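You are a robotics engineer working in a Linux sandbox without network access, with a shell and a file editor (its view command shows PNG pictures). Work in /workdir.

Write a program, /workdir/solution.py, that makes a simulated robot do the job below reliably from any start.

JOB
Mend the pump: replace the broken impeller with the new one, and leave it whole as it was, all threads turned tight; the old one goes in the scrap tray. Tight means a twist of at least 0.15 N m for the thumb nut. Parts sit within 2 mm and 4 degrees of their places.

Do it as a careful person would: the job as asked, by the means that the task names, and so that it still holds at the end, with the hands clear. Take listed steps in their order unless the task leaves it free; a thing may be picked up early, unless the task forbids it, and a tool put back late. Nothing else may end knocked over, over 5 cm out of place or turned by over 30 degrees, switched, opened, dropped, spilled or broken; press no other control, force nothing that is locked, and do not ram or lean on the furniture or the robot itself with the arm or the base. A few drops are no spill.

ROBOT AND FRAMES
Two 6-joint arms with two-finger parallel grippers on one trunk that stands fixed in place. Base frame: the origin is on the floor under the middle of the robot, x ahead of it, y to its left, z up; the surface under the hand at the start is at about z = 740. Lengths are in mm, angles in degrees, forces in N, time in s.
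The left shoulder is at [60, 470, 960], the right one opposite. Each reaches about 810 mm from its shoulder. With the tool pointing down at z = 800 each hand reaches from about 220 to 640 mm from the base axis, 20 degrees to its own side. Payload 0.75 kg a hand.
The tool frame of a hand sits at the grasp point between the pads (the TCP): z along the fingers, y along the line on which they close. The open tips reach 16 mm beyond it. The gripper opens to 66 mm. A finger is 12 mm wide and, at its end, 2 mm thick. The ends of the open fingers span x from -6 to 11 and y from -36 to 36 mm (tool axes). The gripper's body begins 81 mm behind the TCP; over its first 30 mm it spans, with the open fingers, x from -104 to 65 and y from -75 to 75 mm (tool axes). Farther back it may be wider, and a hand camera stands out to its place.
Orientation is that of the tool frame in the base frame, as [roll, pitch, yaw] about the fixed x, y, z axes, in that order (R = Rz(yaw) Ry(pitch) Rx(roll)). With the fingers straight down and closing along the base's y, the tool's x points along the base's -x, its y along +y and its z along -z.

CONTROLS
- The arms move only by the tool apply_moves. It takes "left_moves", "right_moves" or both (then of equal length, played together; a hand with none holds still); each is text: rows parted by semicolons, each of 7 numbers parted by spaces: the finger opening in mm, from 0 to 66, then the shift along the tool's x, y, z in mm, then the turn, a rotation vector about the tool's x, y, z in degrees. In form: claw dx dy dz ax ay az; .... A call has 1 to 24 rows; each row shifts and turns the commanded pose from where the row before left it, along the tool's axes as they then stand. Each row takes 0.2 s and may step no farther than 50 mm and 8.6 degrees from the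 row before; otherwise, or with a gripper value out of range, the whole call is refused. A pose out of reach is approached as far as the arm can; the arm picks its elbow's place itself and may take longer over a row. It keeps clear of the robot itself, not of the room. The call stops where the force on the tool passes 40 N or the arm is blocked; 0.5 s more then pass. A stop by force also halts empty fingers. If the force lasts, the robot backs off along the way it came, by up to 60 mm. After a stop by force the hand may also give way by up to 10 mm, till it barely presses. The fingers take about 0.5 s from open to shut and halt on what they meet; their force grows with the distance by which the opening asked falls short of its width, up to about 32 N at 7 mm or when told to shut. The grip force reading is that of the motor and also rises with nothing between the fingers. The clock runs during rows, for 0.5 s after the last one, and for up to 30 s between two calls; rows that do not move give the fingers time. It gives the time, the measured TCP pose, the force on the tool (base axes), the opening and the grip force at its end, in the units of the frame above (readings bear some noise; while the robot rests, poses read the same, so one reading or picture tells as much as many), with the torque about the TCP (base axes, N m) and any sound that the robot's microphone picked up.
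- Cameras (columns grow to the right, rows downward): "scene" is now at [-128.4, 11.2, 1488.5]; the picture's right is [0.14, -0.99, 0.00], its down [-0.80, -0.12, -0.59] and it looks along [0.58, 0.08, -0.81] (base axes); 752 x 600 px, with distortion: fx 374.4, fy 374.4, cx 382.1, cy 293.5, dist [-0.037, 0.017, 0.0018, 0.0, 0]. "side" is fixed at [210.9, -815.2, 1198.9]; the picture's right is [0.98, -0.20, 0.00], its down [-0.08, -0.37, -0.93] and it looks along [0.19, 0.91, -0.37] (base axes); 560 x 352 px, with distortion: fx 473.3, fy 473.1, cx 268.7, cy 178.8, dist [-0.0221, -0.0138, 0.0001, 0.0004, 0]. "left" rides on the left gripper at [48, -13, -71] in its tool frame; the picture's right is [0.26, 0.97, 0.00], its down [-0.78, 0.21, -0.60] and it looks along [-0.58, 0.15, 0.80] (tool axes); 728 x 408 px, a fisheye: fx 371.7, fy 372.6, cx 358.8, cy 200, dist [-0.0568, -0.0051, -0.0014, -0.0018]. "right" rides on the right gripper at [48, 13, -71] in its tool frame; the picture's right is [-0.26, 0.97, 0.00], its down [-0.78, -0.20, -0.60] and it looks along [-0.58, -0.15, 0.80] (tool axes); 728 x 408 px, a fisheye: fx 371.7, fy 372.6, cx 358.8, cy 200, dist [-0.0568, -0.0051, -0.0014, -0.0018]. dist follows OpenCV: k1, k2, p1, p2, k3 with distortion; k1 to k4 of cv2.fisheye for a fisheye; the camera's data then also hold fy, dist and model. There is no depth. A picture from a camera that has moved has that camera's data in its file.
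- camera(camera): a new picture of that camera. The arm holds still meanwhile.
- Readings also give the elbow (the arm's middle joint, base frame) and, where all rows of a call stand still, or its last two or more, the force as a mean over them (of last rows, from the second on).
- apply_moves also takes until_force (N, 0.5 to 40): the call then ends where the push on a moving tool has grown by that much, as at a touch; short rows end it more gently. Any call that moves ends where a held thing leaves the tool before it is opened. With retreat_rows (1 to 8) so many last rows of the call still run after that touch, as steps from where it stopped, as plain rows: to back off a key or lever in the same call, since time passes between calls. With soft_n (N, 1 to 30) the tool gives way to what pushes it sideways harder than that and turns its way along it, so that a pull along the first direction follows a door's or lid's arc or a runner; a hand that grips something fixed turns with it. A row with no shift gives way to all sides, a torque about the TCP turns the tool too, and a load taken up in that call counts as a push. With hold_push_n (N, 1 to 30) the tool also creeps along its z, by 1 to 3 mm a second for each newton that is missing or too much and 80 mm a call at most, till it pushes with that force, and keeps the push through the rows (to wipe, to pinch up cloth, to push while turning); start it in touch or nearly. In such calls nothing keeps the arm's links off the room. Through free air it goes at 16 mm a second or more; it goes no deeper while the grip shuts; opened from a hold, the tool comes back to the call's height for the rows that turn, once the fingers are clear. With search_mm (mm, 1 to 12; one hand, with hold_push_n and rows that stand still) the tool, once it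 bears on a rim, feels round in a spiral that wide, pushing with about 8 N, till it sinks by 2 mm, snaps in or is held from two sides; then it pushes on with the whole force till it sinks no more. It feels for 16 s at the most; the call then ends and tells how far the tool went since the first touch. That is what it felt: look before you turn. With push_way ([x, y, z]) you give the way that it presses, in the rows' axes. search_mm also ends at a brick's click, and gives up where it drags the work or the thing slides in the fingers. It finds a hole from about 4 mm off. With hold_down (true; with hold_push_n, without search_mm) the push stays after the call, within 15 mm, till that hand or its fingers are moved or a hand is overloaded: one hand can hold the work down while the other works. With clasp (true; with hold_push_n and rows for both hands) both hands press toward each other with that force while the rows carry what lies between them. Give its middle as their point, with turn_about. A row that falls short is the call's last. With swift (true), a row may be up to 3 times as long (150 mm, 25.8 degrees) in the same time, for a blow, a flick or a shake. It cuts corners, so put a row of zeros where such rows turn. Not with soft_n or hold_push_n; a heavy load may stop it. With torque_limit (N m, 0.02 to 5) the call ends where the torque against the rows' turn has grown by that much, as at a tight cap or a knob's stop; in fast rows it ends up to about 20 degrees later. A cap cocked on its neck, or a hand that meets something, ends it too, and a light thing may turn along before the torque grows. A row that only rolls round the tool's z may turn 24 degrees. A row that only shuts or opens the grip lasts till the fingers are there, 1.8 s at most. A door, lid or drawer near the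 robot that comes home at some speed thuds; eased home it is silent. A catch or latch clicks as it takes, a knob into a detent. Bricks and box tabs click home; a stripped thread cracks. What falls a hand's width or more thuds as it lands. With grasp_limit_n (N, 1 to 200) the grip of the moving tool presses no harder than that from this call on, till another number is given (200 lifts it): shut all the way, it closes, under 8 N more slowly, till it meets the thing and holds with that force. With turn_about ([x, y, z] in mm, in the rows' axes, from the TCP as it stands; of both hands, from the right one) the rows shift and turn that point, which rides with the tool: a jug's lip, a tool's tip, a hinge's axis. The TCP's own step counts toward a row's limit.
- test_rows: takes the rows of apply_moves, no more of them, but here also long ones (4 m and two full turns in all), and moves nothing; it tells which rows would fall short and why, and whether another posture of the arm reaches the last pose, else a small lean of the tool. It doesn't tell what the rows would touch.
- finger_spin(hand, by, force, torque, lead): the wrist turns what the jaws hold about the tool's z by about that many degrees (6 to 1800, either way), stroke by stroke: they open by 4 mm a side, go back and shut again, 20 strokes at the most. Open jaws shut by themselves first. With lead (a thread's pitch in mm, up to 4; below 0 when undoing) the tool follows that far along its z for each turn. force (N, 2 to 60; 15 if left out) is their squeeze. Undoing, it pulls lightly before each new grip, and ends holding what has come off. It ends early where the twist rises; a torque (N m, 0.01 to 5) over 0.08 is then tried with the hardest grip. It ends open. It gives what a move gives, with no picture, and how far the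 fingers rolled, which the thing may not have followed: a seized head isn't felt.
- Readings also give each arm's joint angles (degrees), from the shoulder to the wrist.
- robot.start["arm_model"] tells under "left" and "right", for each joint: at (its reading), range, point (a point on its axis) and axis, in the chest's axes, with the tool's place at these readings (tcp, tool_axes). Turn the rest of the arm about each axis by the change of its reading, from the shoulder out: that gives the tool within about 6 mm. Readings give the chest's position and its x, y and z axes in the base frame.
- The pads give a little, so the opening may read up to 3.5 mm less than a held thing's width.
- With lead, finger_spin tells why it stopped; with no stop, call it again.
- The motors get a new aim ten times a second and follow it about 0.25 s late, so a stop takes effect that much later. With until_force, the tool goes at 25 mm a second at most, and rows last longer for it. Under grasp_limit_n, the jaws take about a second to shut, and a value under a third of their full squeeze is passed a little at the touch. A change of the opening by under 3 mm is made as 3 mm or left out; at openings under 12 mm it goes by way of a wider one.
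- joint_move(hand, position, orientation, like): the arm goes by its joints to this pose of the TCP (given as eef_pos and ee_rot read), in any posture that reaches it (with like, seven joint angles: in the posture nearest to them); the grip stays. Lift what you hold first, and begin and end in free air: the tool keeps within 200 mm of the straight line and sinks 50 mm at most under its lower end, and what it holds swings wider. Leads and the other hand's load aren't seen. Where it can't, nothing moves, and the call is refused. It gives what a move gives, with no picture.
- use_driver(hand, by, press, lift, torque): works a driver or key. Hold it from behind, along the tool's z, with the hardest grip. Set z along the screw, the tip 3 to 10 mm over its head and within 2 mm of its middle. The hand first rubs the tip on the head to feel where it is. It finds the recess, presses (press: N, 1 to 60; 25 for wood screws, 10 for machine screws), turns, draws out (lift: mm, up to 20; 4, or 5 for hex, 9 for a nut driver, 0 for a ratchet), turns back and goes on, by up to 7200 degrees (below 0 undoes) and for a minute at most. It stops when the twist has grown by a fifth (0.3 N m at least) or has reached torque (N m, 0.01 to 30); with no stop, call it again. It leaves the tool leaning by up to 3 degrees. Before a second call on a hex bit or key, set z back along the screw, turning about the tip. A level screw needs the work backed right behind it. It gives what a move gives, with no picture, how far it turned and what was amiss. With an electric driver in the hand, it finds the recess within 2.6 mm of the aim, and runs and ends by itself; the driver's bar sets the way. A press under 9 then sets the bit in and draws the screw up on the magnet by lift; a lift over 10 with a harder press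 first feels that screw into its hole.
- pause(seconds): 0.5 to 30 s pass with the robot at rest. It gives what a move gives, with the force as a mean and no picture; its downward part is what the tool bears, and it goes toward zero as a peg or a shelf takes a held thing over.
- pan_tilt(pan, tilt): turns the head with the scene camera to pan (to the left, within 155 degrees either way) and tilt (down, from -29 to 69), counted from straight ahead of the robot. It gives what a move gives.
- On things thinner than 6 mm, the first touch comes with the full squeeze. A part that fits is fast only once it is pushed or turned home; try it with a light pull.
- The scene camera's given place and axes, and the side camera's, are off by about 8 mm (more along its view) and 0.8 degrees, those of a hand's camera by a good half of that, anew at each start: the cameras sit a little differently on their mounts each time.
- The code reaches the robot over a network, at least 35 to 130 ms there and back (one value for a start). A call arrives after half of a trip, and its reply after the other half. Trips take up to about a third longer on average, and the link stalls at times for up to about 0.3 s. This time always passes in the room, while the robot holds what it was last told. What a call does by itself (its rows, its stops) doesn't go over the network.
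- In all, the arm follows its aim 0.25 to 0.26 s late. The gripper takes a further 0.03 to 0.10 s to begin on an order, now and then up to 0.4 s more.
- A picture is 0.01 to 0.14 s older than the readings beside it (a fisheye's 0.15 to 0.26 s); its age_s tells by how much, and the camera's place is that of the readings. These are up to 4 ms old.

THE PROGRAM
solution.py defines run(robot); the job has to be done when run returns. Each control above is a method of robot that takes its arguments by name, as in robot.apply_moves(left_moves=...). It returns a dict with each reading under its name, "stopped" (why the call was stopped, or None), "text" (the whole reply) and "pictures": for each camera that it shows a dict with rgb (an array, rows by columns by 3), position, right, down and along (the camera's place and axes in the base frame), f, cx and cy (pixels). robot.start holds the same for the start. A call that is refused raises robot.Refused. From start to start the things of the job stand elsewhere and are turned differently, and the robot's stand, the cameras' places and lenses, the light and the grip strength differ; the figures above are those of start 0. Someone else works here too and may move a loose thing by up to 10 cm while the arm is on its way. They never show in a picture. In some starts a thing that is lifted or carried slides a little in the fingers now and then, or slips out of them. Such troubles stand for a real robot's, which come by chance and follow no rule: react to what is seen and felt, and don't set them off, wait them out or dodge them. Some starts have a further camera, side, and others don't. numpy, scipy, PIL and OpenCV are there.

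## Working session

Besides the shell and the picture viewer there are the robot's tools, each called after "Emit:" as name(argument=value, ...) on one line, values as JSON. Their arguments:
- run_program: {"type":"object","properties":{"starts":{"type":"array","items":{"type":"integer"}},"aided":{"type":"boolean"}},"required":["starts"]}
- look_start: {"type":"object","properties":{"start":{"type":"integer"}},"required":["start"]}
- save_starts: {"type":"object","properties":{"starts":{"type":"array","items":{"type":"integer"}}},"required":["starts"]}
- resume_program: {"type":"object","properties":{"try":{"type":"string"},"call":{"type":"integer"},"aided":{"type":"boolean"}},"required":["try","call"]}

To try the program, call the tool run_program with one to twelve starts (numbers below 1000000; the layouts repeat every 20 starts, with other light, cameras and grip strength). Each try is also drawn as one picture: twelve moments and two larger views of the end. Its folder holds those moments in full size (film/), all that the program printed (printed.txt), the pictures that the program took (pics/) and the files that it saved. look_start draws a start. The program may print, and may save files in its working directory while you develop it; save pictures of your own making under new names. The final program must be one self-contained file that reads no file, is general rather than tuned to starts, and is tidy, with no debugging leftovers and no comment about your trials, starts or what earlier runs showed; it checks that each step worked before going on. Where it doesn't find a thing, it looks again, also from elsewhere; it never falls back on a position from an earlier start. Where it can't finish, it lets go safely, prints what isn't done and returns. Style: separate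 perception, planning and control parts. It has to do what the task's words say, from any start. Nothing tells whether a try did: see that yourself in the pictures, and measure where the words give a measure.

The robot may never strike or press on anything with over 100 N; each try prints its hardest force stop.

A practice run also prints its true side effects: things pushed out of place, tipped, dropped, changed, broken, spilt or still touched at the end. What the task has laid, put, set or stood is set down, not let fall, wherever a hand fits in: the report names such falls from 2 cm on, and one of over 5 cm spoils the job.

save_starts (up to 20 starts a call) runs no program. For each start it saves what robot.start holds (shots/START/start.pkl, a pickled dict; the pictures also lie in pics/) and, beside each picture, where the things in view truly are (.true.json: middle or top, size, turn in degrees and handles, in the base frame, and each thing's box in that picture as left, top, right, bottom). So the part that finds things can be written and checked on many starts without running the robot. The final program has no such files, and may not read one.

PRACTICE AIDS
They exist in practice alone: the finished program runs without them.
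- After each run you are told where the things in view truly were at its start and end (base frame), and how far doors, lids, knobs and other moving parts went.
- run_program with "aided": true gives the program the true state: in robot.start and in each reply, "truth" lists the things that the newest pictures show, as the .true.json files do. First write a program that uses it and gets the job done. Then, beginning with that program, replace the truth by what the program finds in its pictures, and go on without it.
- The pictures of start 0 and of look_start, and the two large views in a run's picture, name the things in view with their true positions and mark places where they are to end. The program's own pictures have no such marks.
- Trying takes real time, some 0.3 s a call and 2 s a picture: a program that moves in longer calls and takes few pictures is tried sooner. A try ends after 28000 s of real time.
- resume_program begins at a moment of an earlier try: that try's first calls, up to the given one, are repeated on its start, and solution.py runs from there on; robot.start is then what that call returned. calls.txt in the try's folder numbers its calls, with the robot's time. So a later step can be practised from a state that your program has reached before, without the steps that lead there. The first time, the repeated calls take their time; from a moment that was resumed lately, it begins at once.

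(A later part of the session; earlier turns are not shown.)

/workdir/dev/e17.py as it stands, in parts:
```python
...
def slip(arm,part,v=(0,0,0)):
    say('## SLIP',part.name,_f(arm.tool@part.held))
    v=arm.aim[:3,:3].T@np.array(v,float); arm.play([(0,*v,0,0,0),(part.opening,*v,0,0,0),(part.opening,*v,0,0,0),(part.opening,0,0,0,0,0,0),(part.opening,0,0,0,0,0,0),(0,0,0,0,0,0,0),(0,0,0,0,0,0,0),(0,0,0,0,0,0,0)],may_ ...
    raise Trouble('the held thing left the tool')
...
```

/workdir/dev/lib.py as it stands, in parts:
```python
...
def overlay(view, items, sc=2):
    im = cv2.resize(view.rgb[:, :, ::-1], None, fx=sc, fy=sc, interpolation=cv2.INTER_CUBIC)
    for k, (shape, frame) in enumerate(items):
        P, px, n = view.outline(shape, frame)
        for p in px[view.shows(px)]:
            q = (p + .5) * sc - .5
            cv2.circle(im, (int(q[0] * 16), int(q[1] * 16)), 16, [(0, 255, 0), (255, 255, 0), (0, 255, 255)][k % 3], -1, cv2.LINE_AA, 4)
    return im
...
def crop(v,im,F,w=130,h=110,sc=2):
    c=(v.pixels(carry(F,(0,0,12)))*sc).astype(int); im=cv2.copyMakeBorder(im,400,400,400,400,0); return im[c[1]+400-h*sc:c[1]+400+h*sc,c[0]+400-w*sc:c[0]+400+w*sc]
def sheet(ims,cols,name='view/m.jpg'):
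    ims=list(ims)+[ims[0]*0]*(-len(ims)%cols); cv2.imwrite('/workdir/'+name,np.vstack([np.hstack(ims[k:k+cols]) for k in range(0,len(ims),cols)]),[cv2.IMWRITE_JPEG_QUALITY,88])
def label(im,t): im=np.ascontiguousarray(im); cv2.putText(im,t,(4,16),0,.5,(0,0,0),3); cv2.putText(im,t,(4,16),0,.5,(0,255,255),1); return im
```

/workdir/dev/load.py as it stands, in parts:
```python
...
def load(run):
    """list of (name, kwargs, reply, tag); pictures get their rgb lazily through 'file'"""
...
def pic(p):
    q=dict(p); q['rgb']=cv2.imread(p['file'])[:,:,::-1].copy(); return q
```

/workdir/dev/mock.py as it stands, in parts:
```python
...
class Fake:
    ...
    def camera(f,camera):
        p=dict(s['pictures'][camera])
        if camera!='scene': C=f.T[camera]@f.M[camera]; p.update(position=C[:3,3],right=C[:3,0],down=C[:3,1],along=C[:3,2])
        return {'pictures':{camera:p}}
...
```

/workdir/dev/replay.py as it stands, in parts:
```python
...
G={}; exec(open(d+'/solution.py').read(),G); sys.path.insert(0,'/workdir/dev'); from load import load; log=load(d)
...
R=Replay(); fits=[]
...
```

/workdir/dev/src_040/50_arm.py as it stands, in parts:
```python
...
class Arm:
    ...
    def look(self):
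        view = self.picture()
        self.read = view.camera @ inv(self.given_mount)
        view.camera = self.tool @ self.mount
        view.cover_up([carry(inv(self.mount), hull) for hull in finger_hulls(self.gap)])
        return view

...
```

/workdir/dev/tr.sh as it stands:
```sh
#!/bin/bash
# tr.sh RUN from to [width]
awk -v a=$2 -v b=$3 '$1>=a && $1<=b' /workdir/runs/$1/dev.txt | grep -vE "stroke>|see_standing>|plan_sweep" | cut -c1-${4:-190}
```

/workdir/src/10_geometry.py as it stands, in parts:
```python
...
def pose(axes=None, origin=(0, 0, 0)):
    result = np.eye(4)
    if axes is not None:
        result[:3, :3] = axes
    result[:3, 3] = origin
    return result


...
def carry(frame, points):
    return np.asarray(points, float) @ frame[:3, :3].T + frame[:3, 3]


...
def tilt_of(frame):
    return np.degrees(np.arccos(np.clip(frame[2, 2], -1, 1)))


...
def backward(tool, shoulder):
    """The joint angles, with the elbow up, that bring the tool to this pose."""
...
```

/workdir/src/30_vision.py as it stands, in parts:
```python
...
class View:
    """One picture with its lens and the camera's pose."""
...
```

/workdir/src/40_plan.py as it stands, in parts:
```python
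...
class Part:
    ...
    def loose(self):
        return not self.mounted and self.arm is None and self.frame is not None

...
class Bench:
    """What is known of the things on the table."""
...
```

```bash
cd /workdir && cat dev/load.py dev/replay.py; ls runs/041_start47 runs/041_start47/pics | head -30; ls runs/041_start47/film
```

```text
import pickle,glob,cv2,os
def load(run):
    """list of (name, kwargs, reply, tag); pictures get their rgb lazily through 'file'"""
    run=run if os.path.isdir(run) else sorted(glob.glob(f'/workdir/runs/{run}*'))[0]
    log=pickle.load(open(glob.glob(run+'/**/log.pkl',recursive=True)[0],'rb'))
    files={}
    for f in sorted(glob.glob(run+'/pics/*.png'),key=lambda f:int(os.path.basename(f).split('_')[0])):
        files.setdefault(os.path.basename(f)[:-4].split('_',1)[1],[]).append(f)
    need={}
    for e in log:
        for c,p in e[2]['pictures'].items(): need.setdefault(c,[]).append(p)
    for c,ps in need.items():
        for p,f in zip(ps[::-1],files.get(c,[])[::-1]): p['file']=f
    return log
def pic(p):
    q=dict(p); q['rgb']=cv2.imread(p['file'])[:,:,::-1].copy(); return q
"""python3 dev/replay.py RUN [upto]: re-runs the run's own program on its logged replies; caches every fit with its view in RUN/fits.pkl"""
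import sys,pickle,glob,os,cv2,io,contextlib
d=sorted(glob.glob('/workdir/runs/'+sys.argv[1]))[0]; upto=int(sys.argv[2]) if len(sys.argv)>2 else 10**9
G={}; exec(open(d+'/solution.py').read(),G); sys.path.insert(0,'/workdir/dev'); from load import load; log=load(d)
class Done(BaseException): pass
class Replay:
    class Refused(Exception): pass
    def __init__(s): s.i=0; s.start=s.full(0)
    def full(s,i):
        r=dict(log[i][2]); r['pictures']={c:dict(p) for c,p in r['pictures'].items()}
        for c,p in r['pictures'].items():
            p['rgb']=cv2.imread(p['file'])[:,:,::-1].copy(); s.last=p
        return r
    def __getattr__(s,name):
        def g(**kw):
            s.i+=1
            if s.i>=min(len(log),upto): raise Done()
            if log[s.i][0]!=name: print('DIVERGED at',s.i,name,log[s.i][0],file=sys.stderr); raise Done()
            if 'refused' in log[s.i][2]: raise s.Refused(log[s.i][2]['refused'])
            return s.full(s.i)
        return g
R=Replay(); fits=[]
def hook(tag,view,shape,expected,fit):
    p={k:v for k,v in R.last.items() if k!='rgb'}
    fits.append(dict(call=R.i,tag=tag,pic=p,camera=view.camera.copy(),blind=cv2.imencode('.png',view.blind)[1],shape=dict(vars(shape)),expected=expected.copy(),frame=fit.frame.copy(),share=fit.share,count=fit.count,truth=log[R.i][2].get('truth',[]),
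        arms={a.side:dict(tool=a.tool,mount=a.mount,gap=a.gap) for a in jobs[0].arms}))
jobs=[]; init=G['Eyes'].__init__
def init2(s,r): init(s,r); jobs.append(s)
G['Eyes'].__init__=init2; G['_T'].hook=hook
try:
    with contextlib.redirect_stdout(io.StringIO()): G['run'](R,'/tmp/replay_%s.txt'%os.path.basename(d),False)
except Done: pass
pickle.dump(fits,open(d+'/fits.pkl','wb')); print(os.path.basename(d),R.i,len(fits))
runs/041_start47:
calls.txt
dev.txt
film
film.png
log.pkl
pics
printed.txt
solution.py

runs/041_start47/pics:
000_left.json
000_left.png
000_right.json
000_right.png
000_scene.json
000_scene.png
000_side.json
000_side.png
006_scene.json
006_scene.png
008_left.json
008_left.png
013_left.json
013_left.png
018_left.json
018_left.png
023_left.json
023_left.png
029_right.json
00_0s.png
01_43s.png
02_68s.png
03_119s.png
04_179s.png
05_248s.png
06_346s.png
07_432s.png
08_538s.png
09_601s.png
10_642s.png
11_712s.png
```

```bash
cd /workdir && python3 - <<'EOF'
s=open('dev/replay.py').read()
s=s.replace("jobs=[]; init=","""loose=[]; sl=G['Eyes'].sight_loose; look=G['Arm'].look; lastv={}
def look2(a):
    v=look(a); lastv.update(camera=v.camera.copy(),blind=cv2.imencode('.png',v.blind)[1]); return v
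G['Arm'].look=look2
def snap(b): return dict(pump=b.pump,board=b.board,tray=b.tray,room=b.room,parts=[dict(mounted=p.mounted,frame=p.frame,seat=p.seat,lost=p.lost,undone=p.undone,arm=p.arm and p.arm.side,held=p.held) for p in b.parts])
def sl2(j,arm,part,expected,radius):
    st=snap(j.bench); r=sl(j,arm,part,expected,radius)
    loose.append(dict(call=R.i,pic={k:v for k,v in R.last.items() if k!='rgb'},state=st,index=j.bench.parts.index(part),expected=expected,radius=radius,found=r,frame=part.frame,truth=log[R.i][2].get('truth',[]),side=arm.side,tool=arm.tool,slip=j.slip.copy(),**lastv)); return r
G['Eyes'].sight_loose=sl2
jobs=[]; init=""")
s=s.replace("pickle.dump(fits,","pickle.dump(loose,open(d+'/loose.pkl','wb')); pickle.dump(fits,")
open('dev/replay.py','w').write(s)
EOF
(for n in 47 52 43 46 57 53; do python3 dev/replay.py 041_start$n; done > /tmp/r1.txt 2>&1 &) ; for n in 48 41 58 59; do python3 dev/replay.py 041_start$n; done; cat /tmp/r1.txt
```

```text
041_start48 568 64
041_start41 745 95
041_start58 898 112
041_start59 870 114
041_start47 487 70
041_start52 743 103
```

```bash
cd /workdir && (python3 dev/replay.py 041_start40 620; python3 dev/replay.py 041_start49 ) > /tmp/r2.txt 2>&1 & cd /workdir; dev/tr.sh 041_start43 130 330 190 | grep -vE "grip>|see_pump>" | head -70
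```

```text
 136  201   take thumb nut right h47 l0 c0.0
 142  208    settle> n1 [-0.2 -0.5  0.3] reach 479
 144  209    sight_mounted> thumb nut [-0.7  0.4  3.5  0.  -0.1  0. ] true [377, -129, 836] y77 t0
 147  212    settle> n1 [-0.6  0.5  0.1] reach 475
 154  221    see_held> 0.64/42 d [ 0.2  0.2 -1.2 -0.1  0.9  0. ] (373.1 -128.8 860.5 y-117.4 t0.6) true [375, -129, 881] y78 t2
 154  221   take> True p [ 372.4 -127.9  892.3] F [-0.5  0.5 -4.2] tw 0.02 gap 22.4
 154  221   set_down thumb nut (276.0 -156.0 740.0 y0.0 t0.0)
 156  224    ## SLIP thumb nut (292.5 -150.1 887.8 y-117.5 t1.0)
 157  227    !! None heard: thud
 157  227  recover ***** the held thing left the tool
 162  234   find_lost thumb nut
 162  234    search thumb nut
 169  243     sight_loose> True thumb nut at (226.7 -115.0 740.0 y0.0 t0.0) -> (230.2 -116.1 775.9 y-180.0 t179.6) true [233, -117, 758] y33 t180
 169  243  remove ===== thumb nut
 173  253   survey> pump (414.7 -97.4 740.0 y-117.4 t0.0) board (399.8 126.0 740.0 y-88.2 t0.0) true [400, 127, 749] y-88 t0 tray (334.3 -291.4 740.0 y-87.6 t0.0) true [333, -290, 755] y-88 
 173  253  ## RESULT remove transit True 202 s
 173  253  ## BEGIN mount transit
 173  253  mount ===== thumb nut
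 177  261   sight_loose> True thumb nut at (230.2 -116.1 775.9 y-180.0 t179.6) -> (230.2 -116.3 775.8 y-180.0 t179.6) true [233, -117, 758] y33 t180
 177  261   take thumb nut right h300 l-30 c0.4
 181  269    settle> n1 [0.1 0.2 0.6] reach 344
 183  270    sight_loose> False thumb nut at (230.2 -116.3 775.8 y-180.0 t179.6) -> (230.2 -116.3 775.8 y-180.0 t179.6) true [233, -117, 758] y33 t180
 183  270  recover ***** the thumb nut is gone
 188  281  mount ===== thumb nut
 191  287   sight_loose> True thumb nut at (230.2 -116.3 775.8 y-180.0 t179.6) -> (230.3 -116.2 775.7 y-180.0 t179.8) true [233, -117, 758] y33 t180
 191  287   take thumb nut right h300 l-30 c0.5
 195  295    settle> n1 [-0.2  0.2  0.4] reach 345
 197  296    sight_loose> False thumb nut at (230.3 -116.2 775.7 y-180.0 t179.8) -> (230.3 -116.2 775.7 y-180.0 t179.8) true [233, -117, 758] y33 t180
 197  296  recover ***** the thumb nut is gone
 202  308  mount ===== thumb nut
 205  313   sight_loose> True thumb nut at (230.3 -116.2 775.7 y-180.0 t179.8) -> (230.4 -116.2 775.7 y-180.0 t179.6) true [233, -117, 758] y33 t180
 205  313   take thumb nut right h300 l-30 c0.5
 209  322    settle> n1 [ 0.4 -0.1  1. ] reach 344
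 211  323    sight_loose> False thumb nut at (230.4 -116.2 775.7 y-180.0 t179.6) -> (230.4 -116.2 775.7 y-180.0 t179.6) true [233, -117, 758] y33 t180
 211  323  recover ***** the thumb nut is gone
 216  334  mount ===== thumb nut
 219  340   sight_loose> True thumb nut at (230.4 -116.2 775.7 y-180.0 t179.6) -> (230.3 -116.6 775.7 y-180.0 t179.6) true [233, -117, 758] y33 t180
 219  340   take thumb nut right h300 l-30 c0.5
 223  348    settle> n1 [-0.3  0.1  0.1] reach 344
 225  350    sight_loose> False thumb nut at (230.3 -116.6 775.7 y-180.0 t179.6) -> (230.3 -116.6 775.7 y-180.0 t179.6) true [233, -117, 758] y33 t180
 225  350  recover ***** the thumb nut is gone
 230  360  mount ===== thumb nut
 233  365   sight_loose> True thumb nut at (230.3 -116.6 775.7 y-180.0 t179.6) -> (230.3 -116.2 775.5 y-180.0 t179.5) true [233, -117, 758] y33 t180
 233  365   take thumb nut right h300 l-30 c0.6
 237  374    settle> n1 [0.4 0.7 0.8] reach 344
 239  375    sight_loose> True thumb nut at (230.3 -116.2 775.5 y-180.0 t179.5) -> (231.5 -118.3 776.0 y-180.0 t179.7) true [233, -117, 758] y33 t180
 245  382    settle> n2 [-0.  -0.   0.6] reach 345
 251  390    see_held> 1.00/24 d [ 0.7  1.  -1.7  1.  -0.7  0. ] (233.1 -114.0 826.4 y-180.0 t179.2) true [235, -113, 808] y34 t179
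 251  390  recover ***** the thumb nut does not sit in the fingers
 255  396   set_down thumb nut (505.7 -359.1 763.4 y-20.3 t108.3)
 260  408    see_held> 0.67/24 d [ 0.9  1.  -1.4  0.7 -0.6  0.1] (507.4 -360.4 794.1 y-19.4 t107.3) true [514, -342, 789] y172 t108
 268  417    let_go p [ 512.  -335.2  753.9] F [-7.8 -1.6  9.5] tw 0.09 gap 22.4
 273  422    sight_loose> True thumb nut at (507.8 -358.3 763.4 y-19.8 t108.1) -> (509.1 -320.7 747.7 y-101.9 t80.9) true [506, -353, 751] y165 t81
 273  422  mount ===== thumb nut
 278  434   sight_loose> True thumb nut at (509.1 -320.7 747.7 y-101.9 t80.9) -> (499.8 -371.3 747.9 y80.2 t81.1) true [506, -353, 751] y165 t81
 278  434   take thumb nut right h80 l-30 c0.0
 284  449    settle> n1 [-0.5 -1.1 -0.2] reach 519
 286  451    sight_loose> True thumb nut at (499.8 -371.3 747.9 y80.2 t81.1) -> (499.2 -371.2 747.7 y80.2 t81.1) true [506, -353, 751] y165 t81
 295  465    settle> n3 [0.3 0.7 0.7] reach 519
 301  472    see_held> 0.76/67 d [ 1.7 -0.7 -0.1 -0.1 -1.6 -0.1] (500.8 -369.9 792.3 y77.3 t79.3) true [508, -352, 798] y164 t82
 301  472   take> True p [ 506.5 -338.3  800.5] F [-0.9 -0.9 -4. ] tw 0.09 gap 22.4
 301  472   set_down thumb nut (522.0 -208.8 740.3 y100.0 t1.7)
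 306  482    see_held> 0.72/65 d [ 0.1 -0.1 -0.1  0.1 -0.5  0.1] (525.4 -206.8 772.2 y99.9 t1.5) true [527, -208, 791] y157 t3
 308  485    let_go p [ 525.9 -209.   773.4] F [-8.6 -2.6  6.1] tw 0.10 gap 22.4
 313  491    sight_loose> True thumb nut at (526.3 -208.0 740.3 y99.9 t0.0) -> (527.2 -211.5 739.7 y99.9 t0.0) true [529, -210, 758] y157 t0
 316  495   sight_loose> True thumb nut at (527.2 -211.5 739.7 y99.9 t0.0) -> (527.0 -209.3 739.2 y99.9 t0.0) true [529, -210, 758] y157 t0
 316  495   take thumb nut right h29 l0 c0.0
 320  501    settle> n1 [ 2.  -0.3  1.5] reach 538
 322  502    sight_loose> True thumb nut at (527.0 -209.3 739.2 y99.9 t0.0) -> (526.8 -209.0 738.7 y99.9 t0.0) true [529, -210, 758] y157 t0
 328  513    settle> n2 [ 0.3  0.5 -0.4] reach 536
```

```bash
cd /workdir && dev/tr.sh 041_start43 425 480 190 | grep -vE "grip>|see_pump>" | head -24; echo; dev/tr.sh 041_start57 440 480 190 | grep -vE "grip>|see_pump>" | head -12; python3 - <<'EOF'
import sys; sys.path.insert(0,'/workdir/dev')
from lib import *
for run in ('041_start43','041_start57','041_start46'):
    log=load(run); n=0
    for i,e in enumerate(log):
        if 'refused' in e[2]:
            a=e[1]['hand']; T=pose(Rotation.from_euler('xyz',e[1]['orientation'],degrees=True).as_matrix(),e[1]['position']); sh=np.array([60,470 if a=='left' else -470,960.])
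            print(run,i,e[2]['refused'],'\n  to',backward(T,sh),'like',e[1]['like'],'now',log[i-1][2][a+'_eef_pos'],'to',T[:3,3],'elbow',log[i-1][2][a+'_elbow']); n+=1
            if n>=2: break
EOF
```

```text
 427  627    see_held> 0.78/40 d [ 1.8  0.5 -0.2  0.1 -0.7  0. ] (293.9 -184.6 785.5 y-115.1 t0.3) true [297, -185, 806] y176 t0
 427  627   take> True p [ 293.9 -184.3  817.3] F [-0.1 -0.6 -4.4] tw 0.08 gap 22.4
 427  627   dock thumb nut lean 0
 429  630    ## SLIP thumb nut (358.8 -137.9 886.4 y-115.2 t0.5)
 430  634  recover ***** the held thing left the tool
 435  641   find_lost thumb nut
 438  643    sight_loose> False thumb nut at (374.1 -128.7 818.0 y-117.3 t0.0) -> (380.9 -123.4 886.1 y-114.8 t0.5) true [319, -166, 758] y70 t180
 440  652    sight_loose> False thumb nut at (374.1 -128.7 828.0 y-117.3 t0.0) -> (380.9 -123.4 886.1 y-114.8 t0.5) true [319, -166, 758] y70 t180
 440  652    search thumb nut
 446  670     sight_loose> True thumb nut at (311.1 -163.3 740.0 y0.0 t0.0) -> (317.8 -163.2 774.8 y180.0 t179.4) true [319, -166, 758] y70 t180
 446  670  mount ===== thumb nut
 449  682   sight_loose> True thumb nut at (317.8 -163.2 774.8 y180.0 t179.4) -> (316.8 -164.1 776.1 y180.0 t179.4) true [319, -166, 758] y70 t180
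 449  682   take thumb nut right h150 l-30 c0.0
 454  690    REFUSED it found no way there; nothing moved
 454  690  recover ***** it found no way there; nothing moved
 459  696  mount ===== thumb nut
 464  704   sight_loose> True thumb nut at (316.8 -164.1 776.1 y180.0 t179.4) -> (317.0 -164.0 776.1 y180.0 t179.4) true [319, -166, 758] y70 t180
 464  704   take thumb nut right h150 l-30 c0.0
 469  712    REFUSED it found no way there; nothing moved
 469  712  recover ***** it found no way there; nothing moved
 474  719  mount ===== thumb nut
 479  726   sight_loose> True thumb nut at (317.0 -164.0 776.1 y180.0 t179.4) -> (316.9 -164.1 775.9 y180.0 t179.4) true [319, -166, 758] y70 t180
 479  726   take thumb nut right h150 l-30 c0.0

 443  588    REFUSED it found no way there; nothing moved
 443  588  recover ***** it found no way there; nothing moved
 448  594  mount ===== thumb nut
 451  600   sight_loose> True thumb nut at (358.1 -203.2 748.1 y168.7 t80.5) -> (358.1 -203.6 748.0 y168.7 t80.4) true [346, -199, 751] y-115 t81
 451  600   take thumb nut right h169 l-30 c0.0
 455  606    REFUSED it found no way there; nothing moved
 455  606  recover ***** it found no way there; nothing moved
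 460  613  mount ===== thumb nut
 463  618   sight_loose> True thumb nut at (358.1 -203.6 748.0 y168.7 t80.4) -> (358.2 -203.7 747.9 y168.7 t80.3) true [346, -199, 751] y-115 t81
 463  618   take thumb nut right h169 l-30 c0.0
 467  625    REFUSED it found no way there; nothing moved
 467  625  recover ***** it found no way there; nothing moved
041_start43 454 it found no way there; nothing moved 
  to [ 66.    42.49  97.5  -43.02  50.51 -54.52] like [66.1, 28.4, 0.0, 108.5, -40.9, 53.1, -57.2] now [314.8, -152.8, 805.9] to [ 316.65 -152.05  786.04] elbow [139.0, -291.1, 1195.0]
041_start43 469 it found no way there; nothing moved 
  to [ 65.99  42.51  97.47 -43.01  50.52 -54.55] like [66.3, 28.4, 0.0, 108.6, -41.1, 53.2, -57.2] now [314.2, -152.5, 806.1] to [ 316.8  -151.97  786.03] elbow [138.1, -290.9, 1195.0]
041_start57 443 it found no way there; nothing moved 
  to [ 60.93  35.38 111.17 -55.8   35.92 -58.65] like [61.1, 20.8, 0.0, 122.1, -51.2, 38.6, -64.0] now [326.3, -188.2, 808.6] to [ 327.74 -187.9   787.79] elbow [138.0, -327.9, 1219.0]
041_start57 455 it found no way there; nothing moved 
  to [ 60.88  35.34 111.27 -55.89  35.86 -58.61] like [60.9, 20.7, 0.0, 122.2, -51.2, 38.3, -64.1] now [327.0, -188.8, 808.7] to [ 327.78 -188.39  787.78] elbow [138.9, -329.0, 1219.9]
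041_start46 722 it found no way there; nothing moved 
  to [-32.3   83.41  16.38 -24.36  84.4   97.79] like [32.4, 70.1, 0.0, 30.0, 23.9, 85.3, -97.6] now [508.2, 90.0, 772.4] to [513.13  86.53 762.28] elbow [315.1, 308.1, 1005.8]
041_start46 747 it found no way there; nothing moved 
  to [-32.29  83.9   15.1  -24.19  84.67  97.21] like [32.5, 70.0, 0.0, 29.7, 23.7, 85.2, -97.2] now [509.7, 89.4, 773.8] to [515.55  85.66 763.52] elbow [315.0, 307.9, 1007.0]
```

```bash
cd /workdir && sleep 240; cat /tmp/r1.txt /tmp/r2.txt; cat >> dev/lib.py <<'EOF'
def loose_of(*runs):
    out=[]
    for run in runs:
        for d in sorted(glob.glob('/workdir/runs/'+run)):
            if os.path.exists(d+'/loose.pkl'):
                for f in pickle.load(open(d+'/loose.pkl','rb')): f['run']=os.path.basename(d); out.append(f)
    return out
def bench_of(f):
    B=Bench(); st=f['state']; B.pump,B.board,B.tray,B.room=st['pump'],st['board'],st['tray'],st['room']
    for p,q in zip(B.parts,st['parts']): vars(p).update(q)
    return B,B.parts[f['index']]
def hand_view(f):
    v=View(pic(f['pic'])); v.camera=f['camera'].copy(); v.blind=cv2.imdecode(f['blind'],0); return v
TRUE_NAME={'cover':'pump cover'}
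def true_near(f,part,F):
    c=carry(F,{'thumb nut':(0,0,18),'cover':(3,12,27.5)}.get(part.name,(0,0,11)))
    ts=[t for t in f['truth'] if t['name']==TRUE_NAME.get(part.name,part.name) and 'centre' in t]
    if not ts: return 999,None
    t=min(ts,key=lambda t:norm(t['centre']-c)); return norm(t['centre']-c),t
EOF
python3 - <<'EOF'
import sys; sys.path.insert(0,'/workdir/dev')
from lib import *
L=loose_of('041*'); print(len(L)); ims=[]
for f in L:
    B,p=bench_of(f)
    if f['found']:
        d,t=true_near(f,p,f['frame'])
        if d>9:
            print(f['run'],f['call'],p.name,'%.0f'%d,'tilt %.0f'%tilt_of(f['frame']),t and t.get('tilt'))
            v=hand_view(f); ims.append(label(crop(v,overlay(v,[(p.shape,f['frame'])],2),f['frame'],80,65),'%s %d'%(f['run'][-2:],f['call'])))
sheet(ims[:30],5)
EOF
```

```text
041_start47 487 70
041_start52 743 103
041_start43 540 64
041_start46 1137 181
041_start40 620 60
253
041_start43 273 thumb nut 15 tilt 81 81
041_start46 272 thumb nut 76 tilt 81 81
041_start46 535 thumb nut 13 tilt 81 90
041_start46 679 thumb nut 50 tilt 81 81
041_start46 682 thumb nut 50 tilt 81 81
041_start47 373 thumb nut 91 tilt 81 0
041_start47 376 thumb nut 92 tilt 80 0
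041_start47 387 thumb nut 87 tilt 80 0
041_start47 402 thumb nut 91 tilt 179 0
041_start47 445 thumb nut 68 tilt 81 0
041_start47 459 thumb nut 87 tilt 81 0
041_start47 475 thumb nut 68 tilt 81 0
041_start52 339 thumb nut 13 tilt 82 81
041_start52 375 thumb nut 88 tilt 81 81
041_start52 597 thumb nut 98 tilt 0 0
041_start52 600 thumb nut 107 tilt 0 0
041_start52 614 thumb nut 104 tilt 0 0
041_start52 655 thumb nut 77 tilt 81 0
041_start52 692 thumb nut 82 tilt 81 0
041_start52 722 thumb nut 107 tilt 81 0
041_start58 232 thumb nut 11 tilt 0 0
041_start58 336 thumb nut 12 tilt 0 0
041_start58 442 thumb nut 11 tilt 0 0
041_start58 479 cover 10 tilt 0 4
041_start58 510 broken impeller 9 tilt 0 0
041_start58 547 broken impeller 9 tilt 0 0
041_start58 554 broken impeller 9 tilt 0 0
041_start58 578 broken impeller 9 tilt 0 0
041_start58 581 broken impeller 9 tilt 0 0
041_start58 592 new impeller 11 tilt 0 0
041_start58 598 new impeller 11 tilt 0 0
041_start58 667 new impeller 10 tilt 0 0
041_start58 691 cover 10 tilt 0 4
041_start58 697 cover 10 tilt 0 4
041_start58 772 thumb nut 11 tilt 0 0
041_start58 778 thumb nut 12 tilt 0 0
041_start59 153 thumb nut 9 tilt 0 0
041_start59 438 new impeller 9 tilt 0 0
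```

View /workdir/view/m.jpg

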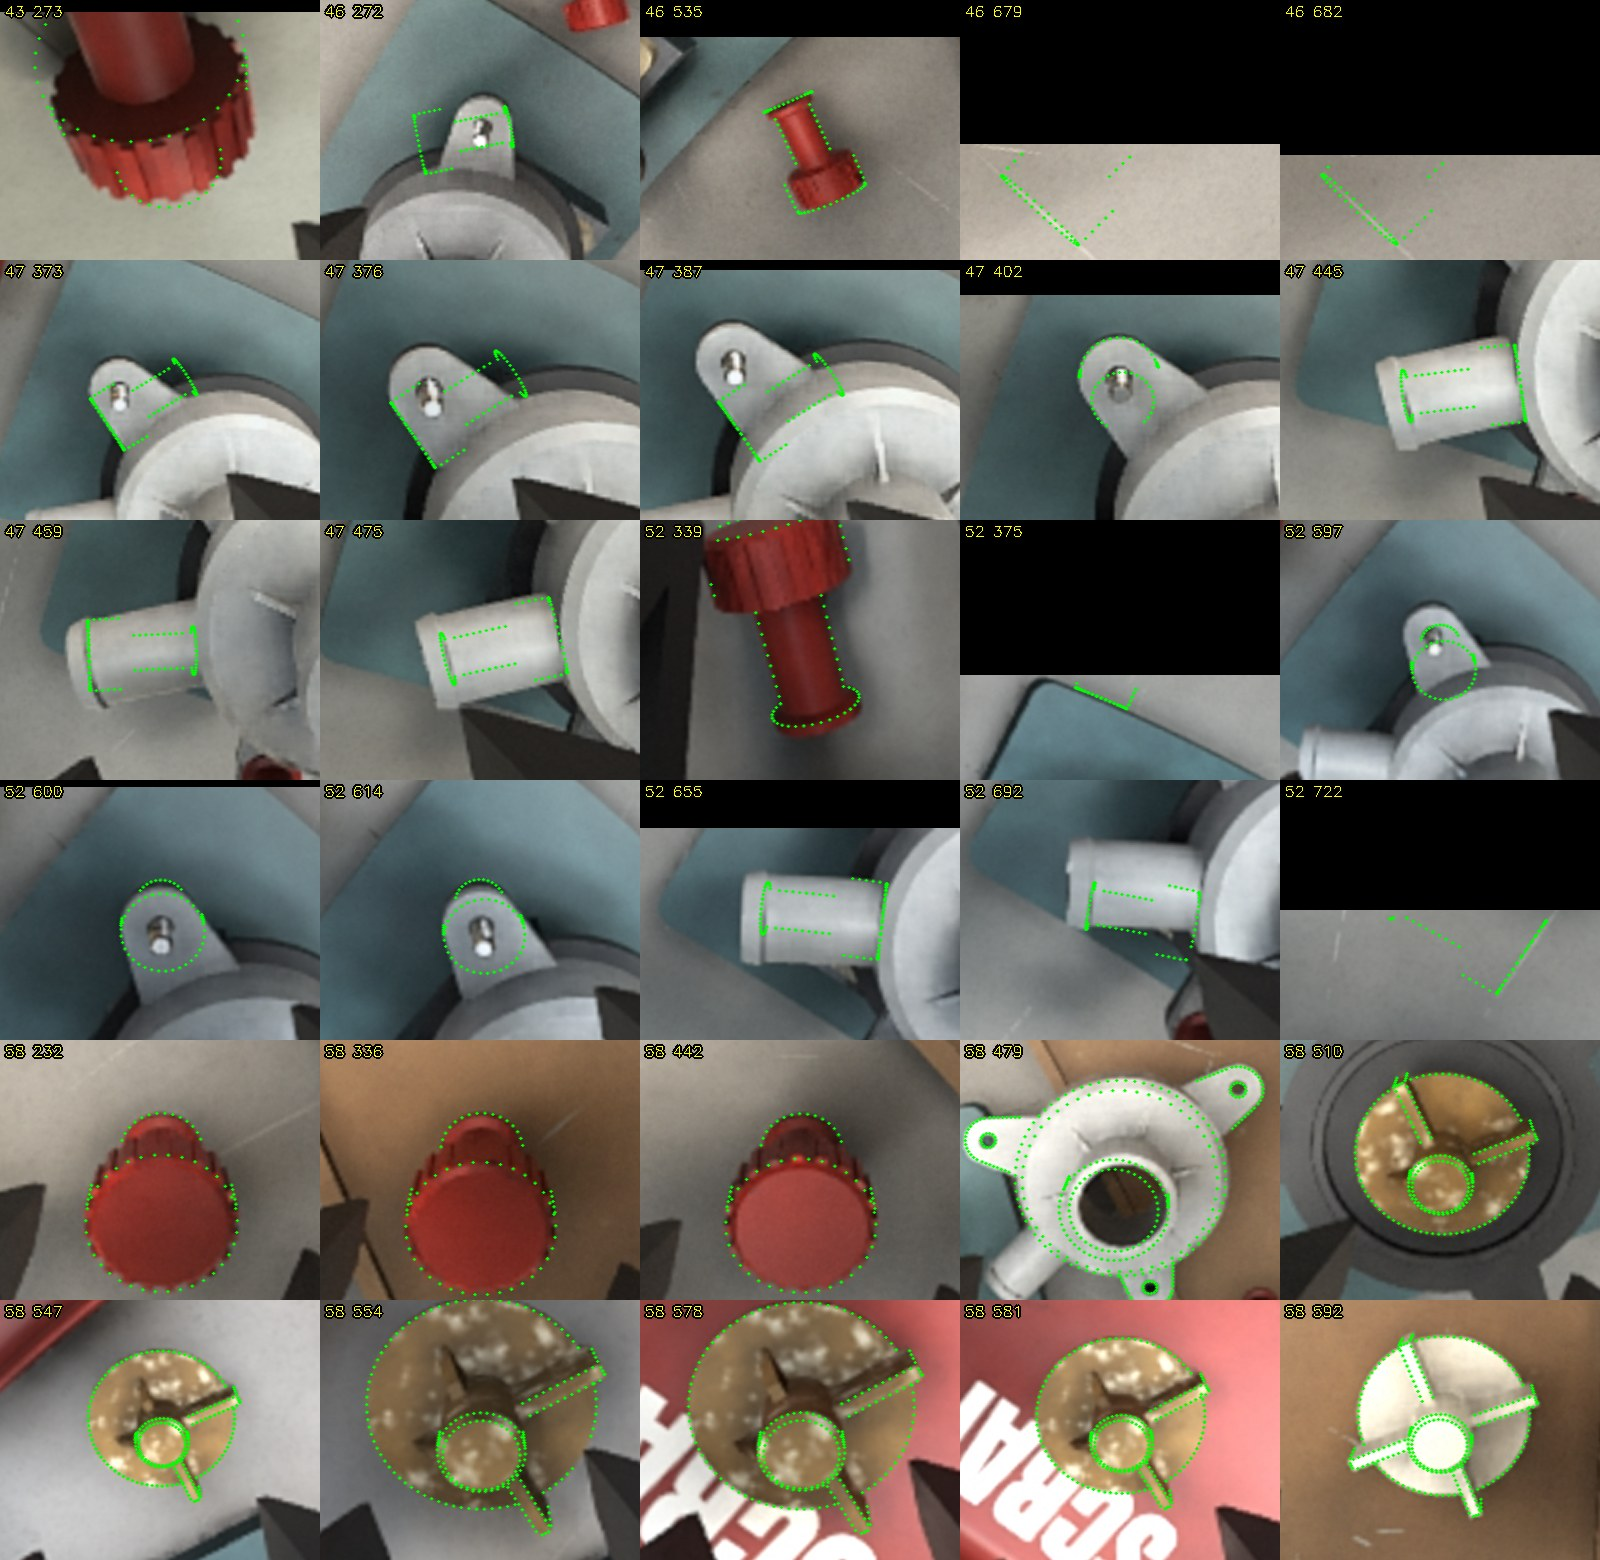

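```bash
cd /workdir && cat /tmp/r1.txt /tmp/r2.txt | tail -3; dev/tr.sh 041_start48 395 500 200 | grep -vE "grip>|see_pump>" | head -40; grep -E "SLIP|sight_loose|take |recover" runs/041_start49/dev.txt | awk '$1>520' | cut -c1-190 | sed -n '1,14p;$p' 
```

```text
041_start43 540 64
041_start46 1137 181
041_start40 620 60
 399  565    see_held> 0.80/114 d [-0.3 -0.7  0.4 -0.3  0.  -0.4] (507.6 -164.4 782.3 y-132.0 t0.6) true [509, -166, 792] y-132 t1
 399  565   take> True p [ 508.6 -163.9  802. ] F [-0.2  0.6 -4.1] tw -0.11 gap 12.8
 403  569   see_held> 0.72/113 d [ 0.  -0.1 -0.1 -0.   0.2 -0.3] (361.2 -250.5 876.8 y-130.0 t0.8) true [364, -251, 889] y-130 t1
 403  569   sight_tray> True (388.8 -231.4 740.0 y-86.7 t0.0) true [389, -233, 755] y-87 t0
 403  569   set_down broken impeller (388.8 -231.4 744.0 y0.0 t0.0)
 407  573    see_held> 0.81/113 d [ 0.1 -0.   0.3 -0.1 -0.2  0. ] (389.2 -232.2 774.5 y-129.9 t0.2) true [392, -232, 785] y-130 t1
 409  576    let_go p [ 390.2 -230.9  764.2] F [-2.  -3.1  8.4] tw -0.04 gap 12.8
 414  580    sight_loose> True broken impeller at (389.4 -231.4 744.0 y-129.9 t0.0) -> (390.0 -231.6 744.3 y-129.9 t0.0) true [392, -232, 755] y-130 t0
 417  582   sight_loose> True broken impeller at (390.0 -231.6 744.3 y-129.9 t0.0) -> (389.6 -231.9 743.9 y-130.2 t0.0) true [392, -232, 755] y-130 t0
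 421  588   sight_tray> True (385.4 -231.8 740.0 y-86.5 t0.0) true [389, -233, 755] y-87 t0
 421  588  ## RESULT scrap True 108 s
 421  588  ## BEGIN new
 421  588  mount ===== new impeller
 421  588   search new impeller
 428  595    sight_loose> True new impeller at (361.0 208.2 746.0 y-60.8 t0.0) -> (356.8 208.3 746.9 y-63.6 t0.0) true [361, 206, 757] y-154 t0
 428  595   take new impeller left h-64 l2 c2.4
 432  600    settle> n1 [ 2.  -0.1  1.9] reach 393
 434  601    sight_loose> True new impeller at (356.8 208.3 746.9 y-63.6 t0.0) -> (356.7 209.3 747.4 y-63.5 t0.0) true [361, 206, 757] y-154 t0
 440  608    settle> n2 [-0.1  0.2 -0.1] reach 391
 446  614    see_held> 0.82/255 d [-0.   0.3  0.6  0.  -0.  -0. ] (356.4 208.9 791.8 y-63.6 t0.1) true [361, 206, 802] y-154 t0
 446  614   take> True p [357.4 207.1 801. ] F [-0.6 -0.6 -4.3] tw -0.04 gap 44.7
 446  614   dock new impeller lean 2
 448  618    ## SLIP new impeller (340.9 82.6 855.8 y-64.0 t0.0)
 449  621    !! None heard: thud
 449  621  recover ***** the held thing left the tool
 454  627   find_lost new impeller
 454  627    search new impeller
 461  635     sight_loose> True new impeller at (352.1 47.5 740.0 y31.0 t0.0) -> (346.9 47.8 739.6 y116.7 t0.0) true [347, 44, 758] y-153 t22
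 461  635  mount ===== new impeller
 464  648   sight_loose> True new impeller at (346.9 47.8 739.6 y116.7 t0.0) -> (347.0 47.6 739.4 y126.7 t0.0) true [347, 44, 758] y-153 t22
 464  648   take new impeller left h217 l2 c7.7
 470  666    settle> n1 [-1.9 -0.4 -1. ] reach 511
 472  667    sight_loose> False new impeller at (347.0 47.6 739.4 y126.7 t0.0) -> (347.0 47.6 739.4 y126.7 t0.0) true [347, 44, 758] y-153 t22
 472  667  recover ***** the new impeller is gone
 477  679  mount ===== new impeller
 480  683   sight_loose> True new impeller at (347.0 47.6 739.4 y126.7 t0.0) -> (346.9 47.2 739.3 y126.4 t0.0) true [347, 44, 758] y-153 t22
 480  683   take new impeller left h216 l2 c8.0
 486  701    settle> n1 [-2.2  0.  -1.2] reach 511
 488  702    sight_loose> False new impeller at (346.9 47.2 739.3 y126.4 t0.0) -> (346.9 47.2 739.3 y126.4 t0.0) true [347, 44, 758] y-153 t22
 488  702  recover ***** the new impeller is gone
 522  796    sight_loose> False new impeller at (426.9 -134.4 754.5 y59.4 t0.0) -> (411.3 14.6 739.3 y8.9 t0.0) true [414, 19, 757] y-73 t17
 526  809    sight_loose> False new impeller at (471.3 14.6 740.0 y0.0 t0.0) -> (411.3 14.6 739.3 y8.9 t0.0) true [414, 19, 757] y-73 t17
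 530  820    sight_loose> False new impeller at (441.3 66.5 746.0 y0.0 t0.0) -> (411.3 14.6 739.3 y8.9 t0.0) true [414, 19, 757] y-73 t17
 535  832    sight_loose> False new impeller at (381.3 66.5 746.0 y0.0 t0.0) -> (411.3 14.6 739.3 y8.9 t0.0) true [414, 19, 757] y-73 t17
 539  841    sight_loose> False new impeller at (351.3 14.6 740.0 y0.0 t0.0) -> (411.3 14.6 739.3 y8.9 t0.0) true [414, 19, 757] y-73 t17
 544  857    sight_loose> False new impeller at (441.3 -37.4 754.5 y0.0 t0.0) -> (411.3 14.6 739.3 y8.9 t0.0) true [414, 19, 757] y-73 t17
 549  872    sight_loose> False new impeller at (531.3 14.6 740.0 y0.0 t0.0) -> (411.3 14.6 739.3 y8.9 t0.0) true [414, 19, 757] y-73 t17
 554  885    sight_loose> False new impeller at (515.3 74.6 746.0 y0.0 t0.0) -> (411.3 14.6 739.3 y8.9 t0.0) true [414, 19, 757] y-73 t17
 559  895    sight_loose> False new impeller at (471.3 118.5 746.0 y0.0 t0.0) -> (411.3 14.6 739.3 y8.9 t0.0) true [414, 19, 757] y-73 t17
 564  903    sight_loose> False new impeller at (411.3 134.6 746.0 y0.0 t0.0) -> (411.3 14.6 739.3 y8.9 t0.0) true [414, 19, 757] y-73 t17
 569  912    sight_loose> False new impeller at (351.3 118.5 746.0 y0.0 t0.0) -> (411.3 14.6 739.3 y8.9 t0.0) true [414, 19, 757] y-73 t17
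 574  921    sight_loose> False new impeller at (307.4 74.6 746.0 y0.0 t0.0) -> (411.3 14.6 739.3 y8.9 t0.0) true [414, 19, 757] y-73 t17
 578  931    sight_loose> False new impeller at (291.3 14.6 740.0 y0.0 t0.0) -> (411.3 14.6 739.3 y8.9 t0.0) true [414, 19, 757] y-73 t17
 583  944    sight_loose> False new impeller at (307.4 -45.4 740.0 y0.0 t0.0) -> (411.3 14.6 739.3 y8.9 t0.0) true [414, 19, 757] y-73 t17
1048 1975    sight_loose> False new impeller at (412.5 14.1 739.9 y13.5 t0.0) -> (412.5 14.1 739.9 y13.5 t0.0) true [414, 19, 757] y-73 t17
```

```bash
cd /workdir && grep -E "SLIP|sight_loose|take |recover|set_down" runs/041_start40/dev.txt | awk '$1>380' | cut -c1-190 | head -16;  dev/tr.sh 041_start59 590 720 170 | grep -vE "grip>" | head -40
```

```text
 385  509   set_down thumb nut (468.0 78.0 740.0 y0.0 t0.0)
 397  522    sight_loose> True thumb nut at (466.5 80.8 740.0 y-58.8 t0.0) -> (466.3 80.7 740.6 y-58.8 t0.0) true [464, 82, 758] y81 t0
 479  662   take thumb nut right h58 l0 c0.0
 497  681   set_down thumb nut (462.0 -78.0 740.0 y0.0 t0.0)
 509  694    sight_loose> True thumb nut at (460.7 -78.4 740.0 y-88.6 t0.0) -> (460.9 -78.1 740.1 y-88.6 t0.0) true [460, -78, 758] y66 t0
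 513  700   take cover right h60 l0 c0.0
 530  719   set_down cover (366.0 -156.0 740.0 y0.0 t0.0)
 532  722    ## SLIP cover (352.8 -89.0 854.6 y-75.2 t0.4)
 533  724  recover ***** the held thing left the tool
 555  758     sight_loose> False cover at (355.3 -111.7 740.0 y0.0 t0.0) -> (355.3 -111.7 858.1 y-75.1 t0.2) true [244, -189, 762] y-39 t131
 559  768     sight_loose> False cover at (415.3 -111.7 740.0 y0.0 t0.0) -> (355.3 -111.7 858.1 y-75.1 t0.2) true [244, -189, 762] y-39 t131
 563  778     sight_loose> False cover at (385.3 -59.8 754.5 y0.0 t0.0) -> (355.3 -111.7 858.1 y-75.1 t0.2) true [244, -189, 762] y-39 t131
 566  788     sight_loose> False cover at (325.3 -59.8 754.5 y0.0 t0.0) -> (355.3 -111.7 858.1 y-75.1 t0.2) true [244, -189, 762] y-39 t131
 570  799     sight_loose> False cover at (295.3 -111.7 740.0 y0.0 t0.0) -> (355.3 -111.7 858.1 y-75.1 t0.2) true [244, -189, 762] y-39 t131
 574  809     sight_loose> False cover at (325.3 -163.7 740.0 y0.0 t0.0) -> (355.3 -111.7 858.1 y-75.1 t0.2) true [244, -189, 762] y-39 t131
 579  821     sight_loose> False cover at (385.3 -163.7 740.0 y0.0 t0.0) -> (355.3 -111.7 858.1 y-75.1 t0.2) true [244, -189, 762] y-39 t131
 612  845  recover ***** the left hand does not get to its place
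 614  848   set_down cover (378.0 258.0 746.0 y0.0 t0.0)
 619  855    see_held> 0.52/179 d [-9.8 -3.7  1.7 -4.7 12.9  4.2] (368.5 262.1 777.6 y-44.8 t13.5) true [391, 266, 804] y-48 t18
 621  858    let_go p [379.3 258.6 791.7] F [-3.2  3.6 13.1] tw 0.11 gap 33.2
 626  863    sight_loose> True cover at (379.3 259.0 746.0 y-44.4 t0.0) -> (380.5 259.0 745.5 y-47.9 t0.0) true [398, 265, 773] y-48 t0
 628  865  mount ===== cover
 631  873   sight_loose> True cover at (380.5 259.0 745.5 y-47.9 t0.0) -> (380.8 258.5 745.0 y-47.9 t0.0) true [398, 265, 773] y-48 t0
 631  873   take cover left h-33 l11 c11.3
 635  884    settle> n1 [0.6 0.2 1.8] reach 351
 637  884    sight_loose> True cover at (380.8 258.5 745.0 y-47.9 t0.0) -> (380.4 258.8 745.4 y-47.9 t0.0) true [398, 265, 773] y-48 t0
 646  894    settle> n3 [ 0.  -0.3  0. ] reach 347
 652  901    see_held> 0.88/177 d [ 0.8  0.1  0.6  0.6 -0.5  0.5] (381.6 257.0 792.3 y-48.0 t1.2) true [399, 263, 821] y-48 t1
 652  901   take> True p [380.6 257.  838.4] F [ 1.8 -0.9 -4.8] tw 0.03 gap 33.2
 652  901   dock cover lean 10
 657  908    see_held> 0.91/179 d [-0.1 -0.1 -0.  -0.   0.1 -0. ] (369.1 -47.3 866.2 y-87.1 t0.5) true [384, -48, 892] y-87 t0
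 657  908    sight_both> [-0.6 -2.3 33.2  0.4 -0.3 -0.4]
 663  915    settle> n2 [ 0.4  0.4 -0.4] reach 582
 665  916    see_held> 0.84/177 d [-0.  -0.   0.  -0.1  0.  -0.1] (371.7 -47.2 831.5 y-86.8 t0.4) true [387, -48, 858] y-87 t1
 665  916    see_pump> 0.25/391 d [146.2  26.   24.8  -3.3  -7.3  23.3] (405.8 -192.2 764.8 y-63.1 t8.0) true [331, 20, 784] y-69 t0
 665  916  recover ***** the pump is not where it was
 667  926   set_down cover (504.0 54.0 740.0 y0.0 t0.0)
 671  931    see_held> 0.77/177 d [ 0.1  0.  -0.1 -0.  -0.1  0.1] (505.4 56.4 766.7 y-57.5 t0.5) true [521, 60, 793] y-58 t1
 673  933    let_go p [505.6  56.  787.8] F [-4.   3.4  4.8] tw -0.03 gap 33.2
 678  938    sight_loose> True cover at (505.9 56.1 740.0 y-57.4 t0.0) -> (506.3 54.8 741.1 y-57.4 t0.0) true [521, 59, 768] y-58 t0
 680  940   find_pump
 685  946    forget_pump>
 685  946   find_pump> (323.5 19.5 740.0 y-68.1 t0.0) true [331, 20, 784] y-69 t0
 685  946  mount ===== cover
 688  953   sight_loose> True cover at (506.3 54.8 741.1 y-57.4 t0.0) -> (506.0 54.7 740.9 y-57.4 t0.0) true [521, 59, 768] y-58 t0
 688  953   take cover left h-42 l9 c9.1
 693  960    settle> n1 [0.6 0.2 0.3] reach 581
 695  962    sight_loose> True cover at (506.0 54.7 740.9 y-57.4 t0.0) -> (506.2 54.5 741.1 y-57.4 t0.0) true [521, 59, 768] y-58 t0
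 698  965    settle> n1 [0.9 0.  0.5] reach 579
 704  972    see_held> 0.82/177 d [ 0.9  1.1 -0.1  0.2 -0.5 -0.1] (507.9 55.2 782.7 y-57.6 t0.3) true [523, 59, 809] y-58 t1
 704  972   take> True p [508.5  54.3 830.2] F [ 0.  -0.2 -4.2] tw -0.03 gap 33.2
 704  972   dock cover lean 8
 708  977    see_held> 0.88/176 d [-0.  -0.  -0.  -0.   0.1  0. ] (325.9 21.5 867.2 y-67.8 t0.6) true [342, 24, 894] y-68 t1
 708  977    sight_both> [-0.9  3.  34.2 -0.2  0.5  0.3]
 714  983    settle> n2 [ 0.1 -0.2  0.4] reach 509
 716  984    see_held> 0.84/177 d [-0. -0.  0. -0.  0. -0.] (323.4 19.7 832.8 y-68.1 t0.2) true [340, 22, 860] y-68 t1
```

```bash
cd /workdir && cat /tmp/r1.txt /tmp/r2.txt | tail -4; python3 - <<'EOF'
import sys; sys.path.insert(0,'/workdir/dev')
from lib import *
for d in sorted(glob.glob('runs/03[6-9]_*')+glob.glob('runs/04[01]_*')):
    try: log=load(d)
    except Exception: continue
    tr=[(i,t) for i,e in enumerate(log) for t in e[2].get('truth',[]) if t['name']=='new impeller' and 'centre' in t]
    bo=[t for e in log for t in e[2].get('truth',[]) if 'board' in t['name'] and 'centre' in t][0]
    if not tr: continue
    c0=np.array(tr[0][1]['centre'])
    for i,t in tr:
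        c=np.array(t['centre'])
        if c[2]>775: break
        if norm(c-c0)>8:
            side=[e[1] for e in log[i-3:i+1] if e[0]=='apply_moves']
            print(d[5:],i,c0,'->',c,'tilt',t.get('tilt'),'move %.0f'%norm(c-c0),'on board',(c-bo['centre'])[:2],'yaw',tr[0][1]['yaw'],t['yaw'],[e[2].get('heard') for e in log[i-6:i+1] if e[2].get('heard')]); break
EOF
```

```text
041_start43 540 64
041_start46 1137 181
041_start57 526 77
041_start40 620 60
038_start14 949 [446. 300. 757.] -> [497. 302. 757.] tilt 0 move 51 on board [92. 19.] yaw -141.0 -145.0 []
040_start23 564 [457. 161. 757.] -> [421. 158. 757.] tilt 0 move 36 on board [21. 31.] yaw -102.0 -101.0 []
040_start38 716 [457. 346. 757.] -> [466. 336. 757.] tilt 0 move 13 on board [67. 50.] yaw -71.0 -72.0 []
041_start53 408 [513. 314. 757.] -> [523. 308. 758.] tilt 0 move 12 on board [78. 29.] yaw -173.0 -148.0 []
```

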